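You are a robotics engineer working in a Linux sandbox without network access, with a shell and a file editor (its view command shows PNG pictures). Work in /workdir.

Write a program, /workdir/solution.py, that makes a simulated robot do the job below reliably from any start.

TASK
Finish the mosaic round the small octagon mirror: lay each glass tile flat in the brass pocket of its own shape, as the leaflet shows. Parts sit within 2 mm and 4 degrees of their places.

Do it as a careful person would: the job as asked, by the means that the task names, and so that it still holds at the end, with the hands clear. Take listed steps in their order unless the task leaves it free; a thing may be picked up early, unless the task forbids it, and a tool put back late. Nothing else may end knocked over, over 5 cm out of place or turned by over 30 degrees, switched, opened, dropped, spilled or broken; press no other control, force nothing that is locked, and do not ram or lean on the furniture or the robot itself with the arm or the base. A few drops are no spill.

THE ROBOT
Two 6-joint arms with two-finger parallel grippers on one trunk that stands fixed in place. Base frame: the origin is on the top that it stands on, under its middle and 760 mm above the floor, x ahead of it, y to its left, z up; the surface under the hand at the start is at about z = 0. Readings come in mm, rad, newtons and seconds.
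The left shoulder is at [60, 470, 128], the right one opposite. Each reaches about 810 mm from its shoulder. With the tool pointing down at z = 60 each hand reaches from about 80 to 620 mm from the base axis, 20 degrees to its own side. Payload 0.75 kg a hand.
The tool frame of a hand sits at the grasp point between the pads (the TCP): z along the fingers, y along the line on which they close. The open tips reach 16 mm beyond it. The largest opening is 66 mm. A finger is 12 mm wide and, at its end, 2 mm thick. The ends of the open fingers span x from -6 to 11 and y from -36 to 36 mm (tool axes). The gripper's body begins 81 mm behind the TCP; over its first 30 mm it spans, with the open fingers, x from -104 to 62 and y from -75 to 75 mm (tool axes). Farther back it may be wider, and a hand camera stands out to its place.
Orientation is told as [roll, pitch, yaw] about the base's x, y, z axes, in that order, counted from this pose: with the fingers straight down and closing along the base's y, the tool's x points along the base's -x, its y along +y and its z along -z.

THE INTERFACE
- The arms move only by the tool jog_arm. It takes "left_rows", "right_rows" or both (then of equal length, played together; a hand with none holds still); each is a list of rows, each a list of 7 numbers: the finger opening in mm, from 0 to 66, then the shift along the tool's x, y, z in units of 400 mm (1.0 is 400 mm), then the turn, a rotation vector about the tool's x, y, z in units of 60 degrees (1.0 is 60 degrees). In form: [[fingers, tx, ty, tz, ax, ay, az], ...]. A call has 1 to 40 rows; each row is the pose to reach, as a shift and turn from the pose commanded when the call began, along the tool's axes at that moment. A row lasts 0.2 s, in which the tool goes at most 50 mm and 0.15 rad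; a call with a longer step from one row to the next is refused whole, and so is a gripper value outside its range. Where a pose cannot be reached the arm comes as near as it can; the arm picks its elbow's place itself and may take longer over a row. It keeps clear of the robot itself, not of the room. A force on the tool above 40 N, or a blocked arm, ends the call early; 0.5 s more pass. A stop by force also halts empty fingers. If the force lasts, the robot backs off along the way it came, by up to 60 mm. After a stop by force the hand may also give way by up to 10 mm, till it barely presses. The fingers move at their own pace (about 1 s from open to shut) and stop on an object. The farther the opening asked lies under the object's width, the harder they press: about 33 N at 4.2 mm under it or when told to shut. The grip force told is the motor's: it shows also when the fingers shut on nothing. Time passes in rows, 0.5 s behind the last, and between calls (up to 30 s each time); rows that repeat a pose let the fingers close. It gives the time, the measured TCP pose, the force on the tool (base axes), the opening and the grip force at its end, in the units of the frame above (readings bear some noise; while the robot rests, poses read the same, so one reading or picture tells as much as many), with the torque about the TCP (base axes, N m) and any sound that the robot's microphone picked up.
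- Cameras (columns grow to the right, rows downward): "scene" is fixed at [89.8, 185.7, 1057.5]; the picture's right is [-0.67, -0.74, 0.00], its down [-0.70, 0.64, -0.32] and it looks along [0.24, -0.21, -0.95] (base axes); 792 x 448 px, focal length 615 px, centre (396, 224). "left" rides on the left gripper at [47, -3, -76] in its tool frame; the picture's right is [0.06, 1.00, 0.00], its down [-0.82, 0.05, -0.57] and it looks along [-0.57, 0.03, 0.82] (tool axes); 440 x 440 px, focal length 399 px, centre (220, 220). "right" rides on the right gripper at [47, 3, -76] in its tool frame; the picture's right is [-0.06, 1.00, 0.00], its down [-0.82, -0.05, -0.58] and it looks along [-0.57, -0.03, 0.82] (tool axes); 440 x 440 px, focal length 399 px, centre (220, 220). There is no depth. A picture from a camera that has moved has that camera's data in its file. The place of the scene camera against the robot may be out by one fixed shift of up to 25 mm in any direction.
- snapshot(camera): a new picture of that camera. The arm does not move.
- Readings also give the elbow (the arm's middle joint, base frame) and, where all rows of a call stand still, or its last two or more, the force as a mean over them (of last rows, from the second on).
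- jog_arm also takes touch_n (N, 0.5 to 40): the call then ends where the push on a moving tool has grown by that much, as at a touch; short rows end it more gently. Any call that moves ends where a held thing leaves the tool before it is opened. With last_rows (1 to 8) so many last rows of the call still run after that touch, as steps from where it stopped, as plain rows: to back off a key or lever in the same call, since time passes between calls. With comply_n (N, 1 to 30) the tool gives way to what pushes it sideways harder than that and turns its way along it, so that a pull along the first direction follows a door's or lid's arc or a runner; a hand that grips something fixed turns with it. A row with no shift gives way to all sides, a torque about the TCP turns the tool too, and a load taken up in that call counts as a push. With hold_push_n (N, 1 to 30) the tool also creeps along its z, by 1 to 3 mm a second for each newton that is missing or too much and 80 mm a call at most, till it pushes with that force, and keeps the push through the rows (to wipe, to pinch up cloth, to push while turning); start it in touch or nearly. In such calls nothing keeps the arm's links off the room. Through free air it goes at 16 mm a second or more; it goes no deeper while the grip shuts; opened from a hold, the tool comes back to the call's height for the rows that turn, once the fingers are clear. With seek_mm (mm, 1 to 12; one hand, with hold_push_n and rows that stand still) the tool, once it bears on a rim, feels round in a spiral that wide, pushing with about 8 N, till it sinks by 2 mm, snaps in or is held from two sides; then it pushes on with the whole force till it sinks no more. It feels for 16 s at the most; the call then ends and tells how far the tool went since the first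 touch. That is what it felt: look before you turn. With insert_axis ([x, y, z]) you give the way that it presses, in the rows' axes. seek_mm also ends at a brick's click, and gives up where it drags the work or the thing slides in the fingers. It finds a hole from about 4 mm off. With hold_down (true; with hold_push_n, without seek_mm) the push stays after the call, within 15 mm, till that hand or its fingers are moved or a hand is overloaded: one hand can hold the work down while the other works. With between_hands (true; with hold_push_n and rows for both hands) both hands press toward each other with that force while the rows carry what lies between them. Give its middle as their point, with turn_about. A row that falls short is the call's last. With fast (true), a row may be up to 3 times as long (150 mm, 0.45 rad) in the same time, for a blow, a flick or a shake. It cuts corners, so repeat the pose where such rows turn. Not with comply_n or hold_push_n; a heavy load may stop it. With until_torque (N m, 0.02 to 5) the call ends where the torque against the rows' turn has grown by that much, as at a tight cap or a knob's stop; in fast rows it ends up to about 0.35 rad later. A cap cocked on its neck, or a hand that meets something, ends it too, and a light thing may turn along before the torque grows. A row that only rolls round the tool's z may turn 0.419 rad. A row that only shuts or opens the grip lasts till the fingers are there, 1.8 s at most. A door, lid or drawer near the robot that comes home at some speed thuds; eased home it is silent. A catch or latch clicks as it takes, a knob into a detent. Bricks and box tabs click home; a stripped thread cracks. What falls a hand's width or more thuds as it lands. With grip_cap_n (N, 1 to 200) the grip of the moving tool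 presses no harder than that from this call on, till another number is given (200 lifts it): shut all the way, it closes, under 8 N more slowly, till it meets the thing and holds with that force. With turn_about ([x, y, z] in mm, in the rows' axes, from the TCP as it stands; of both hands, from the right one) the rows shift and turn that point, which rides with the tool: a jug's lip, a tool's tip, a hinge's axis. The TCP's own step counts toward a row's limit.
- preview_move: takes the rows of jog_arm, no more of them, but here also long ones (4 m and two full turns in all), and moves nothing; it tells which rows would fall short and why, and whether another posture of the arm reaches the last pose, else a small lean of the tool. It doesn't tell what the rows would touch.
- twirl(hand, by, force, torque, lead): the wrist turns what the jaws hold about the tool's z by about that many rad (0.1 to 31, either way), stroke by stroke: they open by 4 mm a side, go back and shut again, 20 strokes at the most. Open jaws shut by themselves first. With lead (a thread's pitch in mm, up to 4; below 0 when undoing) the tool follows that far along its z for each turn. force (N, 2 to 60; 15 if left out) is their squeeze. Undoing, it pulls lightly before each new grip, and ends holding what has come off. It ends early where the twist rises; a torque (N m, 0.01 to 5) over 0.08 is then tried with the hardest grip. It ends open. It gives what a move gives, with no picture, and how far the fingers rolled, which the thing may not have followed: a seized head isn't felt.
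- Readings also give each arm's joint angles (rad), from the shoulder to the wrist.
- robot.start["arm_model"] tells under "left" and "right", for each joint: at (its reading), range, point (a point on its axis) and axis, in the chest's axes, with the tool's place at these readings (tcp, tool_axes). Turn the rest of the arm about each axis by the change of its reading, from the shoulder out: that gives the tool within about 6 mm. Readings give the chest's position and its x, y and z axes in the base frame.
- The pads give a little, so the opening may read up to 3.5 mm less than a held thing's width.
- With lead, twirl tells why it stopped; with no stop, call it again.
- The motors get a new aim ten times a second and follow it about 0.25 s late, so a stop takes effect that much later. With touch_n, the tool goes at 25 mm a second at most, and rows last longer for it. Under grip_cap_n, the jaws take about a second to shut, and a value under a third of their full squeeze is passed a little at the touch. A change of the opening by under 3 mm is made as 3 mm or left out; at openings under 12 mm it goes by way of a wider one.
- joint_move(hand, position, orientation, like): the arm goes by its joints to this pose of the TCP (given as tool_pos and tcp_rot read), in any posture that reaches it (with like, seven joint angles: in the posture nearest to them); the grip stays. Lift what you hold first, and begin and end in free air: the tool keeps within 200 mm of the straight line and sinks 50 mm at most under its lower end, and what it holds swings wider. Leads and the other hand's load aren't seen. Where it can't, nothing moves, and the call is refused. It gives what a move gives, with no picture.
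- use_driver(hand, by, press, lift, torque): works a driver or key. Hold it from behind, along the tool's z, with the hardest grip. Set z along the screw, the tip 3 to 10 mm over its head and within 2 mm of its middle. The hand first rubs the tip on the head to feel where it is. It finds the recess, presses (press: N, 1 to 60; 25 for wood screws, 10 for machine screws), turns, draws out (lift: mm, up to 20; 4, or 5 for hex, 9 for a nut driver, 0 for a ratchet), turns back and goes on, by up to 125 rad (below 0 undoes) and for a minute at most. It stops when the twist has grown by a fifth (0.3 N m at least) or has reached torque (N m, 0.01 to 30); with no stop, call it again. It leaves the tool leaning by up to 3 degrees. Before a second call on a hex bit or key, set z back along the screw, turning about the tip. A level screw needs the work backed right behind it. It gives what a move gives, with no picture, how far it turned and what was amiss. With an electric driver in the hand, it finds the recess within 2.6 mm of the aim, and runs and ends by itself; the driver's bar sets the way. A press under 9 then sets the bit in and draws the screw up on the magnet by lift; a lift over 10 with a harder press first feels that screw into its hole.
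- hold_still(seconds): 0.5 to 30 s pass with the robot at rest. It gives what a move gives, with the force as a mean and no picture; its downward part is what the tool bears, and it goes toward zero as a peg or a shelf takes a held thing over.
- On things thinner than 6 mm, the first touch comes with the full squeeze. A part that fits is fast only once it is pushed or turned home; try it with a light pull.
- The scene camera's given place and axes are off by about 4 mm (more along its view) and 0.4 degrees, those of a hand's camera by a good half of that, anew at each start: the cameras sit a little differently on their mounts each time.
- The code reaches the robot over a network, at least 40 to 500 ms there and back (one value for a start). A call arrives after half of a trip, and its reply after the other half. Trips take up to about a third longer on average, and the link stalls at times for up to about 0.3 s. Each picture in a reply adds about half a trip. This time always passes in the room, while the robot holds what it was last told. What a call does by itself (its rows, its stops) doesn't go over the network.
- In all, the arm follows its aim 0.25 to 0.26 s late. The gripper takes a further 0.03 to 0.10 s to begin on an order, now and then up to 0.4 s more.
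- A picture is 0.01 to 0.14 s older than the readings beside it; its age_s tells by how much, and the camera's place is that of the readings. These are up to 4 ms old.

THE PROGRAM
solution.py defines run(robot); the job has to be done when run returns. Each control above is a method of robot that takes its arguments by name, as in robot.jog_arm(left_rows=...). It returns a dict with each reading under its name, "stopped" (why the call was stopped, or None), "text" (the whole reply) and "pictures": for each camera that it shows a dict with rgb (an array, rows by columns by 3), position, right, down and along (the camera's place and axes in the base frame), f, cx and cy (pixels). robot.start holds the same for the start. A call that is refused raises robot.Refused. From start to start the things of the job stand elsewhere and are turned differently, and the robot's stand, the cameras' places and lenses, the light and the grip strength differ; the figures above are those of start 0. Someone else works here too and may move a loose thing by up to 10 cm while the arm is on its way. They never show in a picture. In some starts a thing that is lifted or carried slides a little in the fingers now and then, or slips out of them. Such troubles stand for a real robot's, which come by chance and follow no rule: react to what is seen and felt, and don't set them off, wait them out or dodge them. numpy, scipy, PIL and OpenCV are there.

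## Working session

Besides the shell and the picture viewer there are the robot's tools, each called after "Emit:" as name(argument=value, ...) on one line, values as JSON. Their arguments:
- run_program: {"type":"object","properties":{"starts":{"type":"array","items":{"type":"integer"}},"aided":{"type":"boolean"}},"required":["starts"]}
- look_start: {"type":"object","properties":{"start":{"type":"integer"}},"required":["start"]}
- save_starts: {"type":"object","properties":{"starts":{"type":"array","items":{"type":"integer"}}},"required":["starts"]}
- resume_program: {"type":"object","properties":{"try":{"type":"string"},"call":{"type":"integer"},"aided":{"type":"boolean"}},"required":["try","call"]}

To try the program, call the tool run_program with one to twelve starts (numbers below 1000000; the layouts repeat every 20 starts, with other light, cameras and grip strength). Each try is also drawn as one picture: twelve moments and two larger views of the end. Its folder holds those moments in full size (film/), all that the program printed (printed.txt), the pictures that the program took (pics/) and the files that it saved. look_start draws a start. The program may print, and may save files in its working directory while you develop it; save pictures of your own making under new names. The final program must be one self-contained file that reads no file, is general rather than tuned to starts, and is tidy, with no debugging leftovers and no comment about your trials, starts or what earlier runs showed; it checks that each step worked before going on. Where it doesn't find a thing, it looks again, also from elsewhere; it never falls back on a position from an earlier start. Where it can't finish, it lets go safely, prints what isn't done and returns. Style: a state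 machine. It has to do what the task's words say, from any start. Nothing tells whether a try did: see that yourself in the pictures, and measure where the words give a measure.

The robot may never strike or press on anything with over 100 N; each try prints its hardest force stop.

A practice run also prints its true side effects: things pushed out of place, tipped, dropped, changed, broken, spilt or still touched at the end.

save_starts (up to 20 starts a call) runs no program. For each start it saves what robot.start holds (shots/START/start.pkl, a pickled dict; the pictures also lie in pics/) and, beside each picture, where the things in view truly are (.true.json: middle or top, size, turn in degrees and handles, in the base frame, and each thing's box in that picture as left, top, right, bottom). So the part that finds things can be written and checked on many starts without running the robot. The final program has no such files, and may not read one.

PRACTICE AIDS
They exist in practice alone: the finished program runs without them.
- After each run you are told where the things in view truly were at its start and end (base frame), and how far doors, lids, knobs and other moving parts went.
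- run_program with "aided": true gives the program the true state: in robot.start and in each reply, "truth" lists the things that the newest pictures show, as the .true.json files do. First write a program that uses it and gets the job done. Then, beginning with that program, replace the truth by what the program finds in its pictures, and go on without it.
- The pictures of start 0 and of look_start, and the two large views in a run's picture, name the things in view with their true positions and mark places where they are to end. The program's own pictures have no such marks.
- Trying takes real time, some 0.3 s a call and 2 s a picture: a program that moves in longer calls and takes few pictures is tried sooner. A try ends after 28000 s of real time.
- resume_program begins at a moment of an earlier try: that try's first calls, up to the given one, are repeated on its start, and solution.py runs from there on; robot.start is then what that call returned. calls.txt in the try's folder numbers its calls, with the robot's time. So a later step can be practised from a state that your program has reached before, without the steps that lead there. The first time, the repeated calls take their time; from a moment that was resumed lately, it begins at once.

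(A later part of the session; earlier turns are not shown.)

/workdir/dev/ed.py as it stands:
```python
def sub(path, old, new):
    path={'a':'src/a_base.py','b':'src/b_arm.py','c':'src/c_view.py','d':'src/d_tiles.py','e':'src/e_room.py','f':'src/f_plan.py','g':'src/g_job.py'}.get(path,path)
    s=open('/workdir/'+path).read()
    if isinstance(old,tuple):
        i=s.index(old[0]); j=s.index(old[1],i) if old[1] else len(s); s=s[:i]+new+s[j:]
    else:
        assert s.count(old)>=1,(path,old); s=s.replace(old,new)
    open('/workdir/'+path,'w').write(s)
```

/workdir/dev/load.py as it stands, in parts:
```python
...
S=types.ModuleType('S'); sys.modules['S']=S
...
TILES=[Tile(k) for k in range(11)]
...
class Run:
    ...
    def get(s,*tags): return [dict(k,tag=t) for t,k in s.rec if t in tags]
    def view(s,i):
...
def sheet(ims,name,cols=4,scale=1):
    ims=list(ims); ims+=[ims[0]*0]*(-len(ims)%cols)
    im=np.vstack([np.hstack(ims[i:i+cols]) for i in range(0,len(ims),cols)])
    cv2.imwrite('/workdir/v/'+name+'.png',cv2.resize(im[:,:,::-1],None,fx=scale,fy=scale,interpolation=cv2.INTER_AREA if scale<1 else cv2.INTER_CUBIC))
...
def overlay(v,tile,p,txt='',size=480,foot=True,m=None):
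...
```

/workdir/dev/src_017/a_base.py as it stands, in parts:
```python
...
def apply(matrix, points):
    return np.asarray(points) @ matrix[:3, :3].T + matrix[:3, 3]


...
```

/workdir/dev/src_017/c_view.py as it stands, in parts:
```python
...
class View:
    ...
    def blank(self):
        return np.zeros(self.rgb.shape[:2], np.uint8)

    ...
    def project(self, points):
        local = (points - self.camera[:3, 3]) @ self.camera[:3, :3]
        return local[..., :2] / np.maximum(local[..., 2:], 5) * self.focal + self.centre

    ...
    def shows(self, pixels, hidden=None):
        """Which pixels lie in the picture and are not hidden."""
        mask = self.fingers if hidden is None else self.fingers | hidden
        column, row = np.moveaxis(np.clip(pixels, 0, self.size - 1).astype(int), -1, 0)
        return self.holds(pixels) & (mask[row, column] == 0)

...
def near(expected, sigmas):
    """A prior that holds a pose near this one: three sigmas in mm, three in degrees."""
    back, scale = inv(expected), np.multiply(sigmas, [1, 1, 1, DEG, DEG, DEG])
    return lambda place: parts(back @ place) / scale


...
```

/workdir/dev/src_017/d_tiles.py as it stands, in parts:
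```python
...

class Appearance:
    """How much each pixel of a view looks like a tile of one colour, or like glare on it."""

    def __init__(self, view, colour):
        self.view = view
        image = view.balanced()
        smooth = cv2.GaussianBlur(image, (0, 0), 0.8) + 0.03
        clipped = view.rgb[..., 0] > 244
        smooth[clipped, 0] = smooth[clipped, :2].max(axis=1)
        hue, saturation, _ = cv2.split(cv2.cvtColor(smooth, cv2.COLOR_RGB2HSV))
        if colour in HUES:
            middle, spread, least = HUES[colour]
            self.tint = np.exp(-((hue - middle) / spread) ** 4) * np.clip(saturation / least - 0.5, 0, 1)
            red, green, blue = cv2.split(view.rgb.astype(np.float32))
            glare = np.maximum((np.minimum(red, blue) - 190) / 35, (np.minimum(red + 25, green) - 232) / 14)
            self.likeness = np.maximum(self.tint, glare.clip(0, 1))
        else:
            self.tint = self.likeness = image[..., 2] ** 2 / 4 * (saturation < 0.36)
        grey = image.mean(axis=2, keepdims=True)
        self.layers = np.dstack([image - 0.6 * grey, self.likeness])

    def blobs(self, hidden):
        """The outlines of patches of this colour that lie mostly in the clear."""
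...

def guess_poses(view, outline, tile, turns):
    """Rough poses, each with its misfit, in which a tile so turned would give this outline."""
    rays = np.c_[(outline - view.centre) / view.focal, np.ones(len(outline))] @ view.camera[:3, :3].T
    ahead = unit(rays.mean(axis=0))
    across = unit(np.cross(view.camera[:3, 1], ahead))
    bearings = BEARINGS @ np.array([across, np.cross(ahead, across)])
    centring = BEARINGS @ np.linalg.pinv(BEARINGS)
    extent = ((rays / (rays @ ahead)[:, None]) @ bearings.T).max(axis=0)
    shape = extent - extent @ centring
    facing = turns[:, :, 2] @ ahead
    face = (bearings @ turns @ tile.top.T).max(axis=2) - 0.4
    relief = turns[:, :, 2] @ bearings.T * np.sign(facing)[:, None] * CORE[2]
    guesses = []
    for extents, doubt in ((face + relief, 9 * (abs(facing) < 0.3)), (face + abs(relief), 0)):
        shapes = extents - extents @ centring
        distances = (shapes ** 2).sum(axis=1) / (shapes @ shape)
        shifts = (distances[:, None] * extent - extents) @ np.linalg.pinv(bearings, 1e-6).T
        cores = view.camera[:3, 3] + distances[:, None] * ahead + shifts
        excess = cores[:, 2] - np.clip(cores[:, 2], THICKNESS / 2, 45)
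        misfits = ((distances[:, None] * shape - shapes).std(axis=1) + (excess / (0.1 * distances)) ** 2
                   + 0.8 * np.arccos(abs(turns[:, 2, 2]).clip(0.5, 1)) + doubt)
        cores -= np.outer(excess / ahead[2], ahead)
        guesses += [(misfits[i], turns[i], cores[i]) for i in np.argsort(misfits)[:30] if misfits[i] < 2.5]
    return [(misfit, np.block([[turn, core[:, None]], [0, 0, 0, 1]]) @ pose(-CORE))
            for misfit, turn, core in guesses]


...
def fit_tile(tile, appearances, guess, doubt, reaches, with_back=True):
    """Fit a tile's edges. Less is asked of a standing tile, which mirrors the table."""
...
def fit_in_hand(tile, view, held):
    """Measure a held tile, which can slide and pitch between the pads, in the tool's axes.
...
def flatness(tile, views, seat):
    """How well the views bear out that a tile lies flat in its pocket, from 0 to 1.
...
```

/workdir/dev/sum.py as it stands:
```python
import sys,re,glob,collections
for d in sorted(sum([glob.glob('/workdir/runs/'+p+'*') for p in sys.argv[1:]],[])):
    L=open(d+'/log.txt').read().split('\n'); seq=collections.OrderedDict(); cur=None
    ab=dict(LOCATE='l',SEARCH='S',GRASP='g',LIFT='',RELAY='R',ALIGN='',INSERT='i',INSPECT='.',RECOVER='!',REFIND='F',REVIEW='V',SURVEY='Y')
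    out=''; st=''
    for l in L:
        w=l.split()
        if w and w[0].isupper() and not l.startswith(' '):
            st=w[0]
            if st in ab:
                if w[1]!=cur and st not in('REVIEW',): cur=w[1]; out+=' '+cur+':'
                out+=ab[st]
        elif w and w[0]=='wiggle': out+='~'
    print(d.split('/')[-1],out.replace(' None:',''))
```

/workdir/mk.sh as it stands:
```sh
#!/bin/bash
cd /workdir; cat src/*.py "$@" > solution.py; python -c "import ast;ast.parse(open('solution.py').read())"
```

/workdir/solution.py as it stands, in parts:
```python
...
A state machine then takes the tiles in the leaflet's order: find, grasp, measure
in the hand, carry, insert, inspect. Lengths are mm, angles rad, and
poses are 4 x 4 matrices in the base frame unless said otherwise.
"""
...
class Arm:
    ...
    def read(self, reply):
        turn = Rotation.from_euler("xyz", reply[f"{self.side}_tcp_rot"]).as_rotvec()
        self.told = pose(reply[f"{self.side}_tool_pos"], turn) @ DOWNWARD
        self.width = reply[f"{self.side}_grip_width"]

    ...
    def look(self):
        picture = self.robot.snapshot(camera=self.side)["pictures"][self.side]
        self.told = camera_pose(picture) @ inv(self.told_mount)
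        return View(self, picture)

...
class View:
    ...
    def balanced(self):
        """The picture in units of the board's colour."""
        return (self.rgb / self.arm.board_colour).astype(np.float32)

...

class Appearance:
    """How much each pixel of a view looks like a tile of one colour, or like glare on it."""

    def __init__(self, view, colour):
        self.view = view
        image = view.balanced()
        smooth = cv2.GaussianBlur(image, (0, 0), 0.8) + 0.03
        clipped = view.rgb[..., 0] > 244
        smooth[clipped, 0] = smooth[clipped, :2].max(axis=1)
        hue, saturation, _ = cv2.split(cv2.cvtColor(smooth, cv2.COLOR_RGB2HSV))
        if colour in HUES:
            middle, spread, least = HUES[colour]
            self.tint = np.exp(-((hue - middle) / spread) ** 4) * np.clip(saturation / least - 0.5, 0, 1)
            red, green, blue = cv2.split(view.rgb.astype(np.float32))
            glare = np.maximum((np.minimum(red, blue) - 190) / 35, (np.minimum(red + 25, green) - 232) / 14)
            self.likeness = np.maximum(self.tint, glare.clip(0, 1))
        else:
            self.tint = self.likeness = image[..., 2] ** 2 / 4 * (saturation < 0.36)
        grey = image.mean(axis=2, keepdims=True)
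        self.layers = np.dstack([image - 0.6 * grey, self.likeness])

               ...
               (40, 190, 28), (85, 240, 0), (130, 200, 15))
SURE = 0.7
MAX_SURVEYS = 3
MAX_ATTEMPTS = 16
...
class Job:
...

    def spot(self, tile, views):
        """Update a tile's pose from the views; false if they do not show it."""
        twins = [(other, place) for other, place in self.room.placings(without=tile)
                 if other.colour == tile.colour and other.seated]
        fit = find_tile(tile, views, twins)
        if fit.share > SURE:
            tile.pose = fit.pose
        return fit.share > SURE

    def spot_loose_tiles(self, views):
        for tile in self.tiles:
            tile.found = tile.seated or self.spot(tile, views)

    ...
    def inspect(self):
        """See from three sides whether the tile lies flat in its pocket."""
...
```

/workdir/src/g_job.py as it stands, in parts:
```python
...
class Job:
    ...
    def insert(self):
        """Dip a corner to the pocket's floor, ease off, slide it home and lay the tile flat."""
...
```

Emit:
run_program(starts=[71,72,74,75,76,77])

```text
start 71: the program ran to its end; ended at 920 s after 459 calls; force stops 0; side effects: none; picture: runs/017_start71/film.png
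truly, at the start (base frame, mm): small octagon mirror middle [330.0, 3.0, 18.0], turned -91.0 degrees; blue glass tile middle [448.0, -216.0, 16.0], turned -177.0 degrees; yellow glass tile middle [339.0, 279.0, 16.0], turned -95.0 degrees; teal glass tile middle [280.0, -363.0, 16.0], turned 73.0 degrees; purple glass tile middle [492.0, 266.0, 16.0], turned -101.0 degrees; white glass tile middle [249.0, -177.0, 16.0], turned -171.0 degrees; green glass tile middle [482.0, 346.0, 16.0], turned 41.0 degrees; blue glass tile middle [327.0, 194.0, 16.0], turned -10.0 degrees; yellow glass tile middle [410.0, -382.0, 16.0], turned -141.0 degrees; purple glass tile middle [431.0, 183.0, 16.0], turned 5.0 degrees; teal glass tile middle [372.0, -184.0, 16.0], turned -172.0 degrees; green glass tile middle [217.0, 332.0, 16.0], turned 109.0 degrees; mosaic work board middle [342.0, 3.0, 5.0], turned -91.0 degrees; leaflet middle [630.0, 0.0, 133.0], turned -90.0 degrees
truly, at the end (base frame, mm): small octagon mirror middle [330.0, 3.0, 18.0], turned -91.0 degrees; blue glass tile middle [344.0, -72.0, 30.0], turned -91.0 degrees; yellow glass tile middle [385.0, -59.0, 30.0], turned -91.0 degrees; teal glass tile middle [399.0, -12.0, 30.0], turned -91.0 degrees; purple glass tile middle [396.0, 37.0, 30.0], turned -91.0 degrees; white glass tile middle [372.0, 74.0, 30.0], turned -91.0 degrees; green glass tile middle [320.0, 82.0, 30.0], turned -91.0 degrees; blue glass tile middle [272.0, 72.0, 30.0], turned -91.0 degrees; yellow glass tile middle [248.0, 35.0, 30.0], turned -92.0 degrees; purple glass tile middle [243.0, -1.0, 30.0], turned -91.0 degrees; teal glass tile middle [253.0, -39.0, 30.0], turned -91.0 degrees; green glass tile middle [285.0, -72.0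, 30.0], turned -91.0 degrees; laptop middle [423.0, -704.0, 8.0], turned -78.0 degrees; laptop lid middle [568.0, -672.0, 120.0], turned to 110.1 degrees (shut 0.0, open 125.0); mosaic work board middle [342.0, 3.0, 5.0], turned -91.0 degrees; rust skirt middle [434.0, 770.0, 9.0], its own corners (two of the hem, then the upper outer ends) [[221.0, 1014.0, 5.0], [221.0, 527.0, 1.0], [659.0, 595.0, 5.0], [659.0, 944.0, 6.0]], the middle of its top edge [659.0, 780.0, 3.0], 100% lying open
truly, parts that move: laptop lid turns from 0 (shut) to 125 (open) degrees: 110.1 at the start, 110.1 to 110.1 on the way, 110.1 at the end; lint roller's sticky roll turns from 0 (shut) to 360 (open) degrees: 0 at the start, 0 to 0 on the way, 0 at the end; iron heat dial turns from 0 (shut) to 270 (open) degrees: 0 at the start, 0 to 0 on the way, 0 at the end
All tiles lie in their pockets.
cpu 104

start 72: the program ran to its end; ended at 808 s after 437 calls; force stops 0; side effects: none; picture: runs/017_start72/film.png
truly, at the start (base frame, mm): small octagon mirror middle [338.0, 0.0, 18.0], turned -90.0 degrees; blue glass tile middle [408.0, -197.0, 16.0], turned -20.0 degrees; yellow glass tile middle [342.0, 376.0, 16.0], turned 53.0 degrees; teal glass tile middle [259.0, -389.0, 16.0], turned -41.0 degrees; purple glass tile middle [437.0, 338.0, 16.0], turned 156.0 degrees; white glass tile middle [162.0, -124.0, 13.0], turned -49.0 degrees; green glass tile middle [500.0, 42.0, 16.0], turned -105.0 degrees; blue glass tile middle [317.0, 201.0, 16.0], turned 120.0 degrees; yellow glass tile middle [427.0, -392.0, 16.0], turned 79.0 degrees; purple glass tile middle [361.0, 283.0, 16.0], turned 86.0 degrees; teal glass tile middle [484.0, -102.0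, 16.0], turned -150.0 degrees; green glass tile middle [211.0, 226.0, 16.0], turned 51.0 degrees; mosaic work board middle [350.0, 0.0, 5.0], turned -90.0 degrees; leaflet middle [630.0, 0.0, 133.0], turned -90.0 degrees
truly, at the end (base frame, mm): small octagon mirror middle [337.0, 0.0, 18.0], turned -90.0 degrees; blue glass tile middle [352.0, -75.0, 30.0], turned -90.0 degrees; yellow glass tile middle [392.0, -61.0, 30.0], turned -91.0 degrees; teal glass tile middle [406.0, -14.0, 30.0], turned -90.0 degrees; purple glass tile middle [402.0, 36.0, 30.0], turned -89.0 degrees; white glass tile middle [378.0, 71.0, 30.0], turned -90.0 degrees; green glass tile middle [327.0, 81.0, 30.0], turned -91.0 degrees; blue glass tile middle [278.0, 70.0, 30.0], turned -90.0 degrees; yellow glass tile middle [254.0, 32.0, 30.0], turned -90.0 degrees; purple glass tile middle [249.0, -3.0, 30.0], turned -90.0 degrees; teal glass tile middle [260.0, -42.0, 30.0], turned -90.0 degrees; green glass tile middle [292.0, -74.0, 30.0], turned -90.0 degrees; laptop middle [422.0, -704.0, 8.0], turned -78.0 degrees; laptop lid middle [568.0, -673.0, 120.0], turned to 110.1 degrees (shut 0.0, open 125.0); mosaic work board middle [350.0, 0.0, 5.0], turned -90.0 degrees; rust skirt middle [434.0, 770.0, 9.0], its own corners (two of the hem, then the upper outer ends) [[221.0, 1014.0, 5.0], [221.0, 527.0, 1.0], [659.0, 595.0, 5.0], [660.0, 944.0, 6.0]], the middle of its top edge [659.0, 780.0, 3.0], 100% lying open
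truly, parts that move: laptop lid turns from 0 (shut) to 125 (open) degrees: 110.1 at the start, 110.1 to 110.1 on the way, 110.1 at the end
All tiles lie in their pockets.
cpu 81

start 74: the program ran to its end; ended at 855 s after 425 calls; force stops 0; side effects: none; picture: runs/017_start74/film.png
truly, at the start (base frame, mm): small octagon mirror middle [338.0, 50.0, 18.0], turned -90.0 degrees; blue glass tile middle [373.0, -129.0, 16.0], turned -156.0 degrees; yellow glass tile middle [317.0, 378.0, 16.0], turned -38.0 degrees; teal glass tile middle [254.0, -343.0, 16.0], turned -152.0 degrees; purple glass tile middle [433.0, 230.0, 16.0], turned 96.0 degrees; white glass tile middle [343.0, -252.0, 16.0], turned -8.0 degrees; green glass tile middle [352.0, 460.0, 16.0], turned 142.0 degrees; blue glass tile middle [500.0, 405.0, 16.0], turned -78.0 degrees; yellow glass tile middle [471.0, -301.0, 16.0], turned -151.0 degrees; purple glass tile middle [495.0, 317.0, 16.0], turned -177.0 degrees; teal glass tile middle [484.0, -52.0, 16.0], turned -150.0 degrees; green glass tile middle [166.0, 127.0, 13.0], turned -86.0 degrees; mosaic work board middle [350.0, 50.0, 5.0], turned -90.0 degrees; leaflet middle [630.0, 50.0, 133.0], turned -90.0 degrees
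truly, at the end (base frame, mm): small octagon mirror middle [338.0, 49.0, 18.0], turned -90.0 degrees; blue glass tile middle [352.0, -26.0, 30.0], turned -90.0 degrees; yellow glass tile middle [392.0, -11.0, 30.0], turned -90.0 degrees; teal glass tile middle [407.0, 36.0, 30.0], turned -90.0 degrees; purple glass tile middle [403.0, 85.0, 30.0], turned -90.0 degrees; white glass tile middle [378.0, 121.0, 30.0], turned -90.0 degrees; green glass tile middle [327.0, 130.0, 30.0], turned -90.0 degrees; blue glass tile middle [279.0, 119.0, 30.0], turned -90.0 degrees; yellow glass tile middle [255.0, 82.0, 30.0], turned -90.0 degrees; purple glass tile middle [249.0, 46.0, 30.0], turned -90.0 degrees; teal glass tile middle [260.0, 7.0, 30.0], turned -90.0 degrees; green glass tile middle [292.0, -26.0, 30.0], turned -90.0 degrees; laptop middle [422.0, -654.0, 8.0], turned -78.0 degrees; laptop lid middle [568.0, -623.0, 120.0], turned to 110.1 degrees (shut 0.0, open 125.0); mosaic work board middle [350.0, 50.0, 5.0], turned -90.0 degrees
truly, parts that move: laptop lid turns from 0 (shut) to 125 (open) degrees: 110.1 at the start, 110.1 to 110.1 on the way, 110.1 at the end
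All tiles lie in their pockets.
cpu 83

start 75: the program ran to its end; ended at 975 s after 592 calls; force stops 0; side effects: none; picture: runs/017_start75/film.png
truly, at the start (base frame, mm): small octagon mirror middle [338.0, 0.0, 18.0], turned -90.0 degrees; blue glass tile middle [315.0, -179.0, 16.0], turned -169.0 degrees; yellow glass tile middle [386.0, 400.0, 16.0], turned -25.0 degrees; teal glass tile middle [302.0, -288.0, 16.0], turned -47.0 degrees; purple glass tile middle [461.0, 226.0, 16.0], turned 55.0 degrees; white glass tile middle [194.0, -199.0, 16.0], turned -25.0 degrees; green glass tile middle [481.0, 307.0, 16.0], turned -58.0 degrees; blue glass tile middle [288.0, 307.0, 16.0], turned -46.0 degrees; yellow glass tile middle [412.0, -384.0, 16.0], turned -35.0 degrees; purple glass tile middle [486.0, 100.0, 16.0], turned -15.0 degrees; teal glass tile middle [484.0, -102.0, 16.0], turned -150.0 degrees; green glass tile middle [161.0, 122.0, 12.0], turned 107.0 degrees; mosaic work board middle [350.0, 0.0, 5.0], turned -90.0 degrees; leaflet middle [630.0, 0.0, 133.0], turned -90.0 degrees
truly, at the end (base frame, mm): small octagon mirror middle [338.0, 0.0, 18.0], turned -90.0 degrees; blue glass tile middle [353.0, -75.0, 30.0], turned -90.0 degrees; yellow glass tile middle [393.0, -61.0, 30.0], turned -91.0 degrees; teal glass tile middle [407.0, -15.0, 30.0], turned -90.0 degrees; purple glass tile middle [403.0, 36.0, 30.0], turned -90.0 degrees; white glass tile middle [378.0, 71.0, 30.0], turned -90.0 degrees; green glass tile middle [327.0, 80.0, 30.0], turned -90.0 degrees; blue glass tile middle [278.0, 70.0, 30.0], turned -90.0 degrees; yellow glass tile middle [255.0, 33.0, 30.0], turned -90.0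 degrees; purple glass tile middle [250.0, -4.0, 30.0], turned -89.0 degrees; teal glass tile middle [260.0, -43.0, 30.0], turned -90.0 degrees; green glass tile middle [292.0, -75.0, 30.0], turned -90.0 degrees; laptop middle [422.0, -704.0, 8.0], turned -78.0 degrees; laptop lid middle [568.0, -673.0, 120.0], turned to 110.1 degrees (shut 0.0, open 125.0); mosaic work board middle [350.0, 0.0, 5.0], turned -90.0 degrees; dragon t-shirt middle [104.0, -754.0, 41.0], its own corners (two of the hem, then the upper outer ends) [[-31.0, -710.0, 2.0], [105.0, -736.0, 1.0], [19.0, -830.0, 3.0], [35.0, -676.0, 1.0]], the middle of its top edge [244.0, -763.0, 9.0], 13% lying open
truly, parts that move: laptop lid turns from 0 (shut) to 125 (open) degrees: 110.1 at the start, 110.1 to 110.1 on the way, 110.1 at the end; lint roller's sticky roll turns from 0 (shut) to 360 (open) degrees: 0 at the start, 0 to 0 on the way, 0 at the end; iron heat dial turns from 0 (shut) to 270 (open) degrees: 0 at the start, 0 to 0 on the way, 0 at the end
All tiles lie in their pockets.
cpu 129

start 76: the program ran to its end; ended at 900 s after 461 calls; force stops 0; side effects: none; picture: runs/017_start76/film.png
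truly, at the start (base frame, mm): small octagon mirror middle [332.0, 20.0, 18.0], turned -91.0 degrees; blue glass tile middle [471.0, -169.0, 16.0], turned -93.0 degrees; yellow glass tile middle [323.0, 366.0, 16.0], turned -119.0 degrees; teal glass tile middle [218.0, -360.0, 16.0], turned -78.0 degrees; purple glass tile middle [373.0, 185.0, 16.0], turned -90.0 degrees; white glass tile middle [225.0, -156.0, 16.0], turned -51.0 degrees; green glass tile middle [484.0, 254.0, 16.0], turned -97.0 degrees; blue glass tile middle [434.0, 340.0, 16.0], turned -47.0 degrees; yellow glass tile middle [378.0, -253.0, 16.0], turned 98.0 degrees; purple glass tile middle [440.0, 171.0, 16.0], turned 164.0 degrees; teal glass tile middle [476.0, -84.0, 16.0], turned -151.0 degrees; green glass tile middle [155.0, -25.0, 11.0], turned -48.0 degrees; mosaic work board middle [344.0, 20.0, 5.0], turned -91.0 degrees; leaflet middle [630.0, 0.0, 133.0], turned -90.0 degrees
truly, at the end (base frame, mm): small octagon mirror middle [332.0, 20.0, 18.0], turned -91.0 degrees; blue glass tile middle [347.0, -55.0, 30.0], turned -91.0 degrees; yellow glass tile middle [386.0, -41.0, 30.0], turned -91.0 degrees; teal glass tile middle [401.0, 6.0, 30.0], turned -91.0 degrees; purple glass tile middle [397.0, 55.0, 30.0], turned -91.0 degrees; white glass tile middle [373.0, 90.0, 30.0], turned -91.0 degrees; green glass tile middle [322.0, 99.0, 30.0], turned -91.0 degrees; blue glass tile middle [273.0, 90.0, 30.0], turned -91.0 degrees; yellow glass tile middle [249.0, 52.0, 30.0], turned -90.0 degrees; purple glass tile middle [244.0, 15.0, 30.0], turned -91.0 degrees; teal glass tile middle [254.0, -23.0, 30.0], turned -91.0 degrees; green glass tile middle [286.0, -54.0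, 30.0], turned -91.0 degrees; laptop middle [422.0, -704.0, 8.0], turned -78.0 degrees; laptop lid middle [568.0, -673.0, 120.0], turned to 110.1 degrees (shut 0.0, open 125.0); mosaic work board middle [344.0, 20.0, 5.0], turned -91.0 degrees; rust skirt middle [434.0, 770.0, 9.0], its own corners (two of the hem, then the upper outer ends) [[221.0, 1014.0, 5.0], [221.0, 527.0, 1.0], [659.0, 595.0, 5.0], [660.0, 944.0, 6.0]], the middle of its top edge [659.0, 780.0, 3.0], 100% lying open
truly, parts that move: laptop lid turns from 0 (shut) to 125 (open) degrees: 110.1 at the start, 110.1 to 110.1 on the way, 110.1 at the end
All tiles lie in their pockets.
cpu 90

start 77: the program ran to its end; ended at 762 s after 453 calls; force stops 0; side effects: none; picture: runs/017_start77/film.png
truly, at the start (base frame, mm): small octagon mirror middle [338.0, -50.0, 18.0], turned -90.0 degrees; blue glass tile middle [453.0, -244.0, 16.0], turned -56.0 degrees; yellow glass tile middle [418.0, 235.0, 16.0], turned -111.0 degrees; teal glass tile middle [189.0, -367.0, 16.0], turned -11.0 degrees; purple glass tile middle [446.0, 346.0, 16.0], turned 103.0 degrees; white glass tile middle [290.0, -258.0, 16.0], turned 170.0 degrees; green glass tile middle [491.0, 197.0, 16.0], turned 75.0 degrees; blue glass tile middle [322.0, 162.0, 16.0], turned -175.0 degrees; yellow glass tile middle [408.0, -423.0, 16.0], turned -95.0 degrees; purple glass tile middle [486.0, 50.0, 16.0], turned -15.0 degrees; teal glass tile middle [484.0, -152.0, 16.0], turned -150.0 degrees; green glass tile middle [180.0, 181.0, 16.0], turned -95.0 degrees; mosaic work board middle [350.0, -50.0, 5.0], turned -90.0 degrees; leaflet middle [630.0, -50.0, 133.0], turned -90.0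 degrees
truly, at the end (base frame, mm): small octagon mirror middle [338.0, -49.0, 18.0], turned -90.0 degrees; blue glass tile middle [352.0, -124.0, 30.0], turned -91.0 degrees; yellow glass tile middle [392.0, -111.0, 30.0], turned -90.0 degrees; teal glass tile middle [407.0, -63.0, 30.0], turned -90.0 degrees; purple glass tile middle [403.0, -14.0, 30.0], turned -91.0 degrees; white glass tile middle [378.0, 23.0, 30.0], turned -90.0 degrees; green glass tile middle [328.0, 30.0, 30.0], turned -90.0 degrees; blue glass tile middle [279.0, 20.0, 30.0], turned -90.0 degrees; yellow glass tile middle [255.0, -16.0, 30.0], turned -90.0 degrees; purple glass tile middle [250.0, -54.0, 30.0], turned -90.0 degrees; teal glass tile middle [260.0, -92.0, 30.0], turned -91.0 degrees; green glass tile middle [293.0, -124.0, 30.0], turned -90.0 degrees; mosaic work board middle [350.0, -50.0, 5.0], turned -90.0 degrees; rust skirt middle [434.0, 720.0, 9.0], its own corners (two of the hem, then the upper outer ends) [[221.0, 964.0, 5.0], [221.0, 477.0, 1.0], [659.0, 545.0, 5.0], [659.0, 894.0, 6.0]], the middle of its top edge [659.0, 730.0, 3.0], 100% lying open; ironing pad middle [435.0, 720.0, 4.0], turned -90.0 degrees; laptop middle [423.0, -754.0, 8.0], turned -78.0 degrees
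truly, parts that move: laptop lid turns from 0 (shut) to 125 (open) degrees: 110.1 at the start, 110.1 to 110.1 on the way, 110.1 at the end; iron heat dial turns from 0 (shut) to 270 (open) degrees: 0 at the start, 0 to 0 on the way, 0 at the end
Stopped in LIFT: stopped in row 6 (right hand): the held thing left the tool; the commanded pose is now the measured one
All tiles lie in their pockets.
cpu 83
```

```bash
cd /workdir; python dev/sum.py 017 | cut -c1-260
```

```text
017_start71 Y 8:lgi. 9:lgRlgi. 10:lgi. 0:lgi. 1:Slgi. 2:lgi. 3:lgi. 4:lgi. 5:lgi. 7:lgi. 6:lgi.V
017_start72 Y 8:lgi. 9:lgRlgi. 10:lgi. 0:lgi. 1:lgi. 2:lgii. 3:lgi. 4:lgi. 5:lgi. 7:lgi. 6:lgi.V
017_start74 Y 8:lgi. 9:lgi. 10:lgi. 0:lgi. 1:lgRlgi. 2:lgi. 3:lgi. 4:lgi. 5:lgi. 7:lgi. 6:lgi.V
017_start75 Y 8:lgi. 9:lgllgRlgi. 10:lgi. 0:lgi. 1:lgi. 2:lgii. 3:lgi. 4:SSSllgi. 5:lgi. 7:lgi. 6:lgii.V
017_start76 Y 8:lgi. 9:lgi. 10:lgllgi. 0:lgi. 1:lgRlgi. 2:lgii. 3:lgi. 4:lgi. 5:lgi. 7:lgi. 6:lgRlgi.V
017_start77 Y 8:lgi. 9:lgRlgi. 10:lg!lgii. 0:lgi. 1:lgi. 2:lgi. 3:lgi. 4:lgi. 5:lgi. 7:lgi. 6:lgii.V
```

```bash
cd /workdir && grep "find 4" runs/017_start75/log.txt | cut -c1-90; grep "find 1 " runs/017_start71/log.txt | cut -c1-90; cat > /tmp/c.py <<'E'
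import sys,copy; sys.path.insert(0,'dev')
from load import *
ims=[];ims2=[]
for n,k,lim in (('017_start75',4,6),('017_start71',1,8)):
    r=Run(n); fs=[f for f in r.get('find') if f['k']==k]; p=fs[-1]['pose']; print([(a.side,a.board_colour) for a in r.arms.values()])
    for f in fs[:-1]:
        for i in f['views']:
            v=r.view(i)
            if v.shows(v.project(apply(p,TILES[k].top))).mean()>.6 and len(ims)<lim:
                ims.append(overlay(v,TILES[k],p,i,200)); a=Appearance(v,TILES[k].colour)
                print(i,round(fit_tile(TILES[k],[a],p,near(p,(8,8,10,12,12,10)),(5,3,2.5)).share,2),len(list(a.blobs(v.blank()))),end=' | ')
                v.rgb=(np.dstack([a.tint,a.likeness,a.likeness]).clip(0,1)*255).astype(np.uint8); ims2.append(cv2.resize(v.rgb,(200,200)))
sheet(ims+ims2,'edge',len(ims),1)
E
python /tmp/c.py | head -20
```

```text
  find 4 0.62 [ 413.1 -384.4   21.6    0.4    1.    55.9] None
  find 4 0.68 [ 413.8 -384.2    8.7 -176.3  -27.2   -0.5] None
  find 4 0.62 [ 413.2 -384.3   21.6    0.6    1.    55.8] None
  find 4 0.85 [ 413.1 -384.    22.1    0.1    1.3   55.5] None
  find 4 0.61 [ 413.  -384.8   21.7    1.4    0.8   56. ] None
  find 4 0.78 [ 412.7 -384.2   22.5    0.4    1.2   55.6] None
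  find 4 0.81 [ 413.2 -384.5   21.8    2.1    1.2   56. ] None
  find 1 0.69 [ 250.9 -168.7   21.5    0.9    2.8  -81.6] None
  find 1 0.76 [ 249.6 -167.6   21.6    0.4    0.8  -81.8] None
  find 1 0.95 [ 250.6 -168.3   22.     0.1    0.8  -81.4] None
[('left', array([237., 219., 177.])), ('right', array([161., 151., 122.]))]
11 0.93 6 | 12 0.54 0 | 19 0.38 0 | 20 0.41 0 | 130 0.92 0 | 131 0.45 0 | [('left', array([173., 169., 144.])), ('right', array([146., 139., 117.]))]
5 0.83 7 | 17 0.91 6 | 
```

View /workdir/v/edge.png

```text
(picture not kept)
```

```bash
cd /workdir && cat > dev/glare.py <<'E'
import sys,time; sys.path.insert(0,'dev')
import load
from load import *
src=load.src; i=src.index('class Appearance'); j=src.index('def guess_poses'); A=src[i:j]
old="self.likeness = np.maximum(self.tint, glare.clip(0, 1))"
V=[A, A.replace(old,"washed = np.minimum.reduce([(green - 205) / 15, (image[..., 1] - 1.2) / 0.15, (image[..., 1] - image[..., 0] + 0.01) / 0.04])\n            self.likeness = np.maximum(self.tint, np.maximum(glare, washed).clip(0, 1))")]
C=[]
for a in V: exec(a,S.__dict__); C.append(S.Appearance)
rows=[]
for n in sys.argv[2:]:
    r=Run(n)
    for f in r.get('find','pocket','hand'):
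        t=TILES[f['k']]
        if f['share']<0.3 or t.colour=='white' or (t.colour!='yellow' and f['share']>0.75): continue
        ids=f.get('views') or [f['index']]
        if len(ids)>4: continue
        vs=[r.view(i) for i in ids]; s=[]
        for c in C:
            S.Appearance=c
            if f['tag']=='find': s.append(fit_tile(t,[c(v,t.colour) for v in vs],f['pose'],near(f['pose'],(8,8,10,12,12,10)),(12,8,5,3,2.5)).share)
            if f['tag']=='pocket': s.append(flatness(t,vs,f['seat']))
            if f['tag']=='hand': s.append(fit_in_hand(t,vs[0],f['hold']).share)
        rows.append((f['tag'],t.colour=='yellow',n,ids[0],*s))
pickle.dump(rows,open(sys.argv[1],'wb'))
E
(python dev/glare.py /tmp/1.pkl 017_start71 017_start72 017_start74 017_start75 014_start67 014_start68 012_start60 > /tmp/f1.txt 2>&1 &
python dev/glare.py /tmp/2.pkl 017_start76 017_start77 014_start69 012_start62 012_start64 012_start65 011_start59 > /tmp/f2.txt 2>&1; wait); cat /tmp/f1.txt /tmp/f2.txt | tail -5
python - <<'E'
import pickle,numpy as np
np.set_printoptions(precision=2,linewidth=200)
rows=pickle.load(open('/tmp/1.pkl','rb'))+pickle.load(open('/tmp/2.pkl','rb'))
for tag in ('find','pocket','hand'):
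  for y in (True,False):
    R=np.array([r[4:] for r in rows if r[:2]==(tag,y)])
    if len(R): print(tag,y,len(R),R.mean(0),*[np.sort(c)[:6] for c in R.T],'worst change',np.diff(R).min().round(2))
E
```

```text
find True 46 [0.9  0.93] [0.6  0.78 0.79 0.79 0.81 0.81] [0.83 0.83 0.83 0.85 0.89 0.9 ] worst change -0.0
find False 1 [0.46 0.47] [0.46] [0.47] worst change 0.01
pocket True 56 [0.9  0.92] [0.76 0.76 0.77 0.77 0.78 0.79] [0.76 0.77 0.8  0.82 0.84 0.84] worst change -0.02
pocket False 12 [0.69 0.71] [0.31 0.67 0.68 0.7  0.72 0.72] [0.25 0.67 0.67 0.72 0.72 0.73] worst change -0.05
hand True 200 [0.87 0.87] [0.73 0.75 0.77 0.78 0.78 0.78] [0.74 0.75 0.77 0.78 0.78 0.78] worst change -0.05
hand False 128 [0.72 0.72] [0.6  0.61 0.62 0.63 0.63 0.64] [0.61 0.63 0.63 0.64 0.64 0.64] worst change -0.11
```

```bash
cd /workdir && python - <<'E'
import sys; sys.path.insert(0,'dev')
from ed import sub
sub('d',('''            red, green, blue = cv2.split(view.rgb.astype(np.float32))''','''        else:
            self.tint = self.likeness'''),'''            self.likeness = np.maximum(self.tint, glare(view))
''')
sub('d','''class Appearance:''','''def glare(view):
    """How washed out each pixel of a view is, from 0 to 1."""
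    red, green, blue = cv2.split(view.rgb.astype(np.float32))
    warmth, lightness, _ = cv2.split(view.balanced())
    white = (np.minimum(red, blue) - 190) / 35
    clipped = (np.minimum(red + 25, green) - 232) / 14
    pale = np.min([(green - 205) / 15, (lightness - 1.2) / 0.15, (lightness - warmth + 0.01) / 0.04], axis=0)
    return np.max([white, clipped, pale], axis=0).clip(0, 1)


class Appearance:''')
sub('g','''SURE = 0.7
''','''# The share of a tile's edges that has to show for a sure find, and for a closer look.
SURE = 0.7
LIKELY = 0.6
''')
sub('g','def spot(self, tile, views):','def spot(self, tile, views, least=SURE):')
sub('g','fit.share > SURE','fit.share > least')
sub('g','tile.seated or self.spot(tile, views)','tile.seated or self.spot(tile, views, LIKELY)')
sub('a','''in the hand, carry, insert, inspect. Lengths are mm, angles rad, and
poses are 4 x 4 matrices in the base frame unless said otherwise.''','''in the hand, carry, insert, inspect. A tile that cannot go straight to its pocket is
put down for another grip, and turned over on the way if it lies face down.

Lengths are mm, angles rad, and poses are 4 x 4 matrices in the base frame unless
said otherwise.''')
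E
./mk.sh; cat > dev/lint.py <<'E'
import ast,collections,re
s=open('/workdir/solution.py').read(); t=ast.parse(s)
loads=collections.Counter([n.id for n in ast.walk(t) if isinstance(n,ast.Name) and isinstance(n.ctx,ast.Load)]+[n.attr for n in ast.walk(t) if isinstance(n,ast.Attribute) and isinstance(n.ctx,ast.Load)])
defs=[n.name for n in ast.walk(t) if isinstance(n,(ast.FunctionDef,ast.ClassDef))]+[n.id for n in ast.walk(t) if isinstance(n,ast.Name) and isinstance(n.ctx,ast.Store)]+[n.attr for n in ast.walk(t) if isinstance(n,ast.Attribute) and isinstance(n.ctx,ast.Store)]+[a.asname or a.name for n in ast.walk(t) if isinstance(n,(ast.Import,ast.ImportFrom)) for a in n.names]
print('unused',sorted({d for d in defs if not loads[d] and not loads[d.upper()]}))
for f in ast.walk(t):
    if isinstance(f,ast.FunctionDef):
        L={n.id for n in ast.walk(f) if isinstance(n,ast.Name) and isinstance(n.ctx,ast.Load)}
        u=[x for x in [a.arg for a in f.args.args]+[n.id for n in ast.walk(f) if isinstance(n,ast.Name) and isinstance(n.ctx,ast.Store)] if x not in L and x not in('_','self')]
        if u: print(f.name,u)
print(len(s.split('\n')),'lines; long:',[(i+1,len(l)) for i,l in enumerate(s.split('\n')) if len(l)>110])
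E
python dev/lint.py
```

```text
unused ['_', '__init__', 'tilt_of']
1660 lines; long: [(798, 128), (1180, 112)]
```

```bash
cd /workdir && ls && ls src dev && cat mk.sh && python dev/lint.py | head -20 && grep -n "tilt_of" -r src dev/rec.py | head && wc -l solution.py
```

```text
dev
mk.sh
mont.py
pics
runs
shots
solution.py
src
start0
v
dev:
D.pkl
bias.py
cal.pkl
collect.py
ed.py
exp.py
exp_flip.py
exp_ins.py
faces.py
faces2.py
flipsum.py
glare.py
ins.py
kin.py
lag.py
landings.py
lint.py
load.py
mir.py
rec.py
seat2.py
src_014
src_017
sum.py
t1.py
t10.py
t11.py
t12.py
t13.py
t14.py
t15.py
t16.py
t17.py
t18.py
t19.py
t2.py
t20.py
t21.py
t22.py
t3.py
t4.py
t5.py
t6.py
t7.py
t8.py
t9.py
tile.py
tr.py

src:
a_base.py
b_arm.py
c_view.py
d_tiles.py
e_room.py
f_plan.py
g_job.py
#!/bin/bash
cd /workdir; cat src/*.py "$@" > solution.py; python -c "import ast;ast.parse(open('solution.py').read())"
unused ['_', '__init__', 'tilt_of']
1660 lines; long: [(798, 128), (1180, 112)]
src/a_base.py:65:def tilt_of(matrix):
dev/rec.py:80:_wrap('plan_grasp', lambda g, *a: log('  plan', *((g.cost, g.arm.side, pd(g.tool @ DOWNWARD), 'pitch', tilt_of(g.hold.pose) / DEG, 'att', g.hold.attitude[2, 2], 'w', g.hold.width, g.opening) if g else [None])))
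1659 solution.py
```

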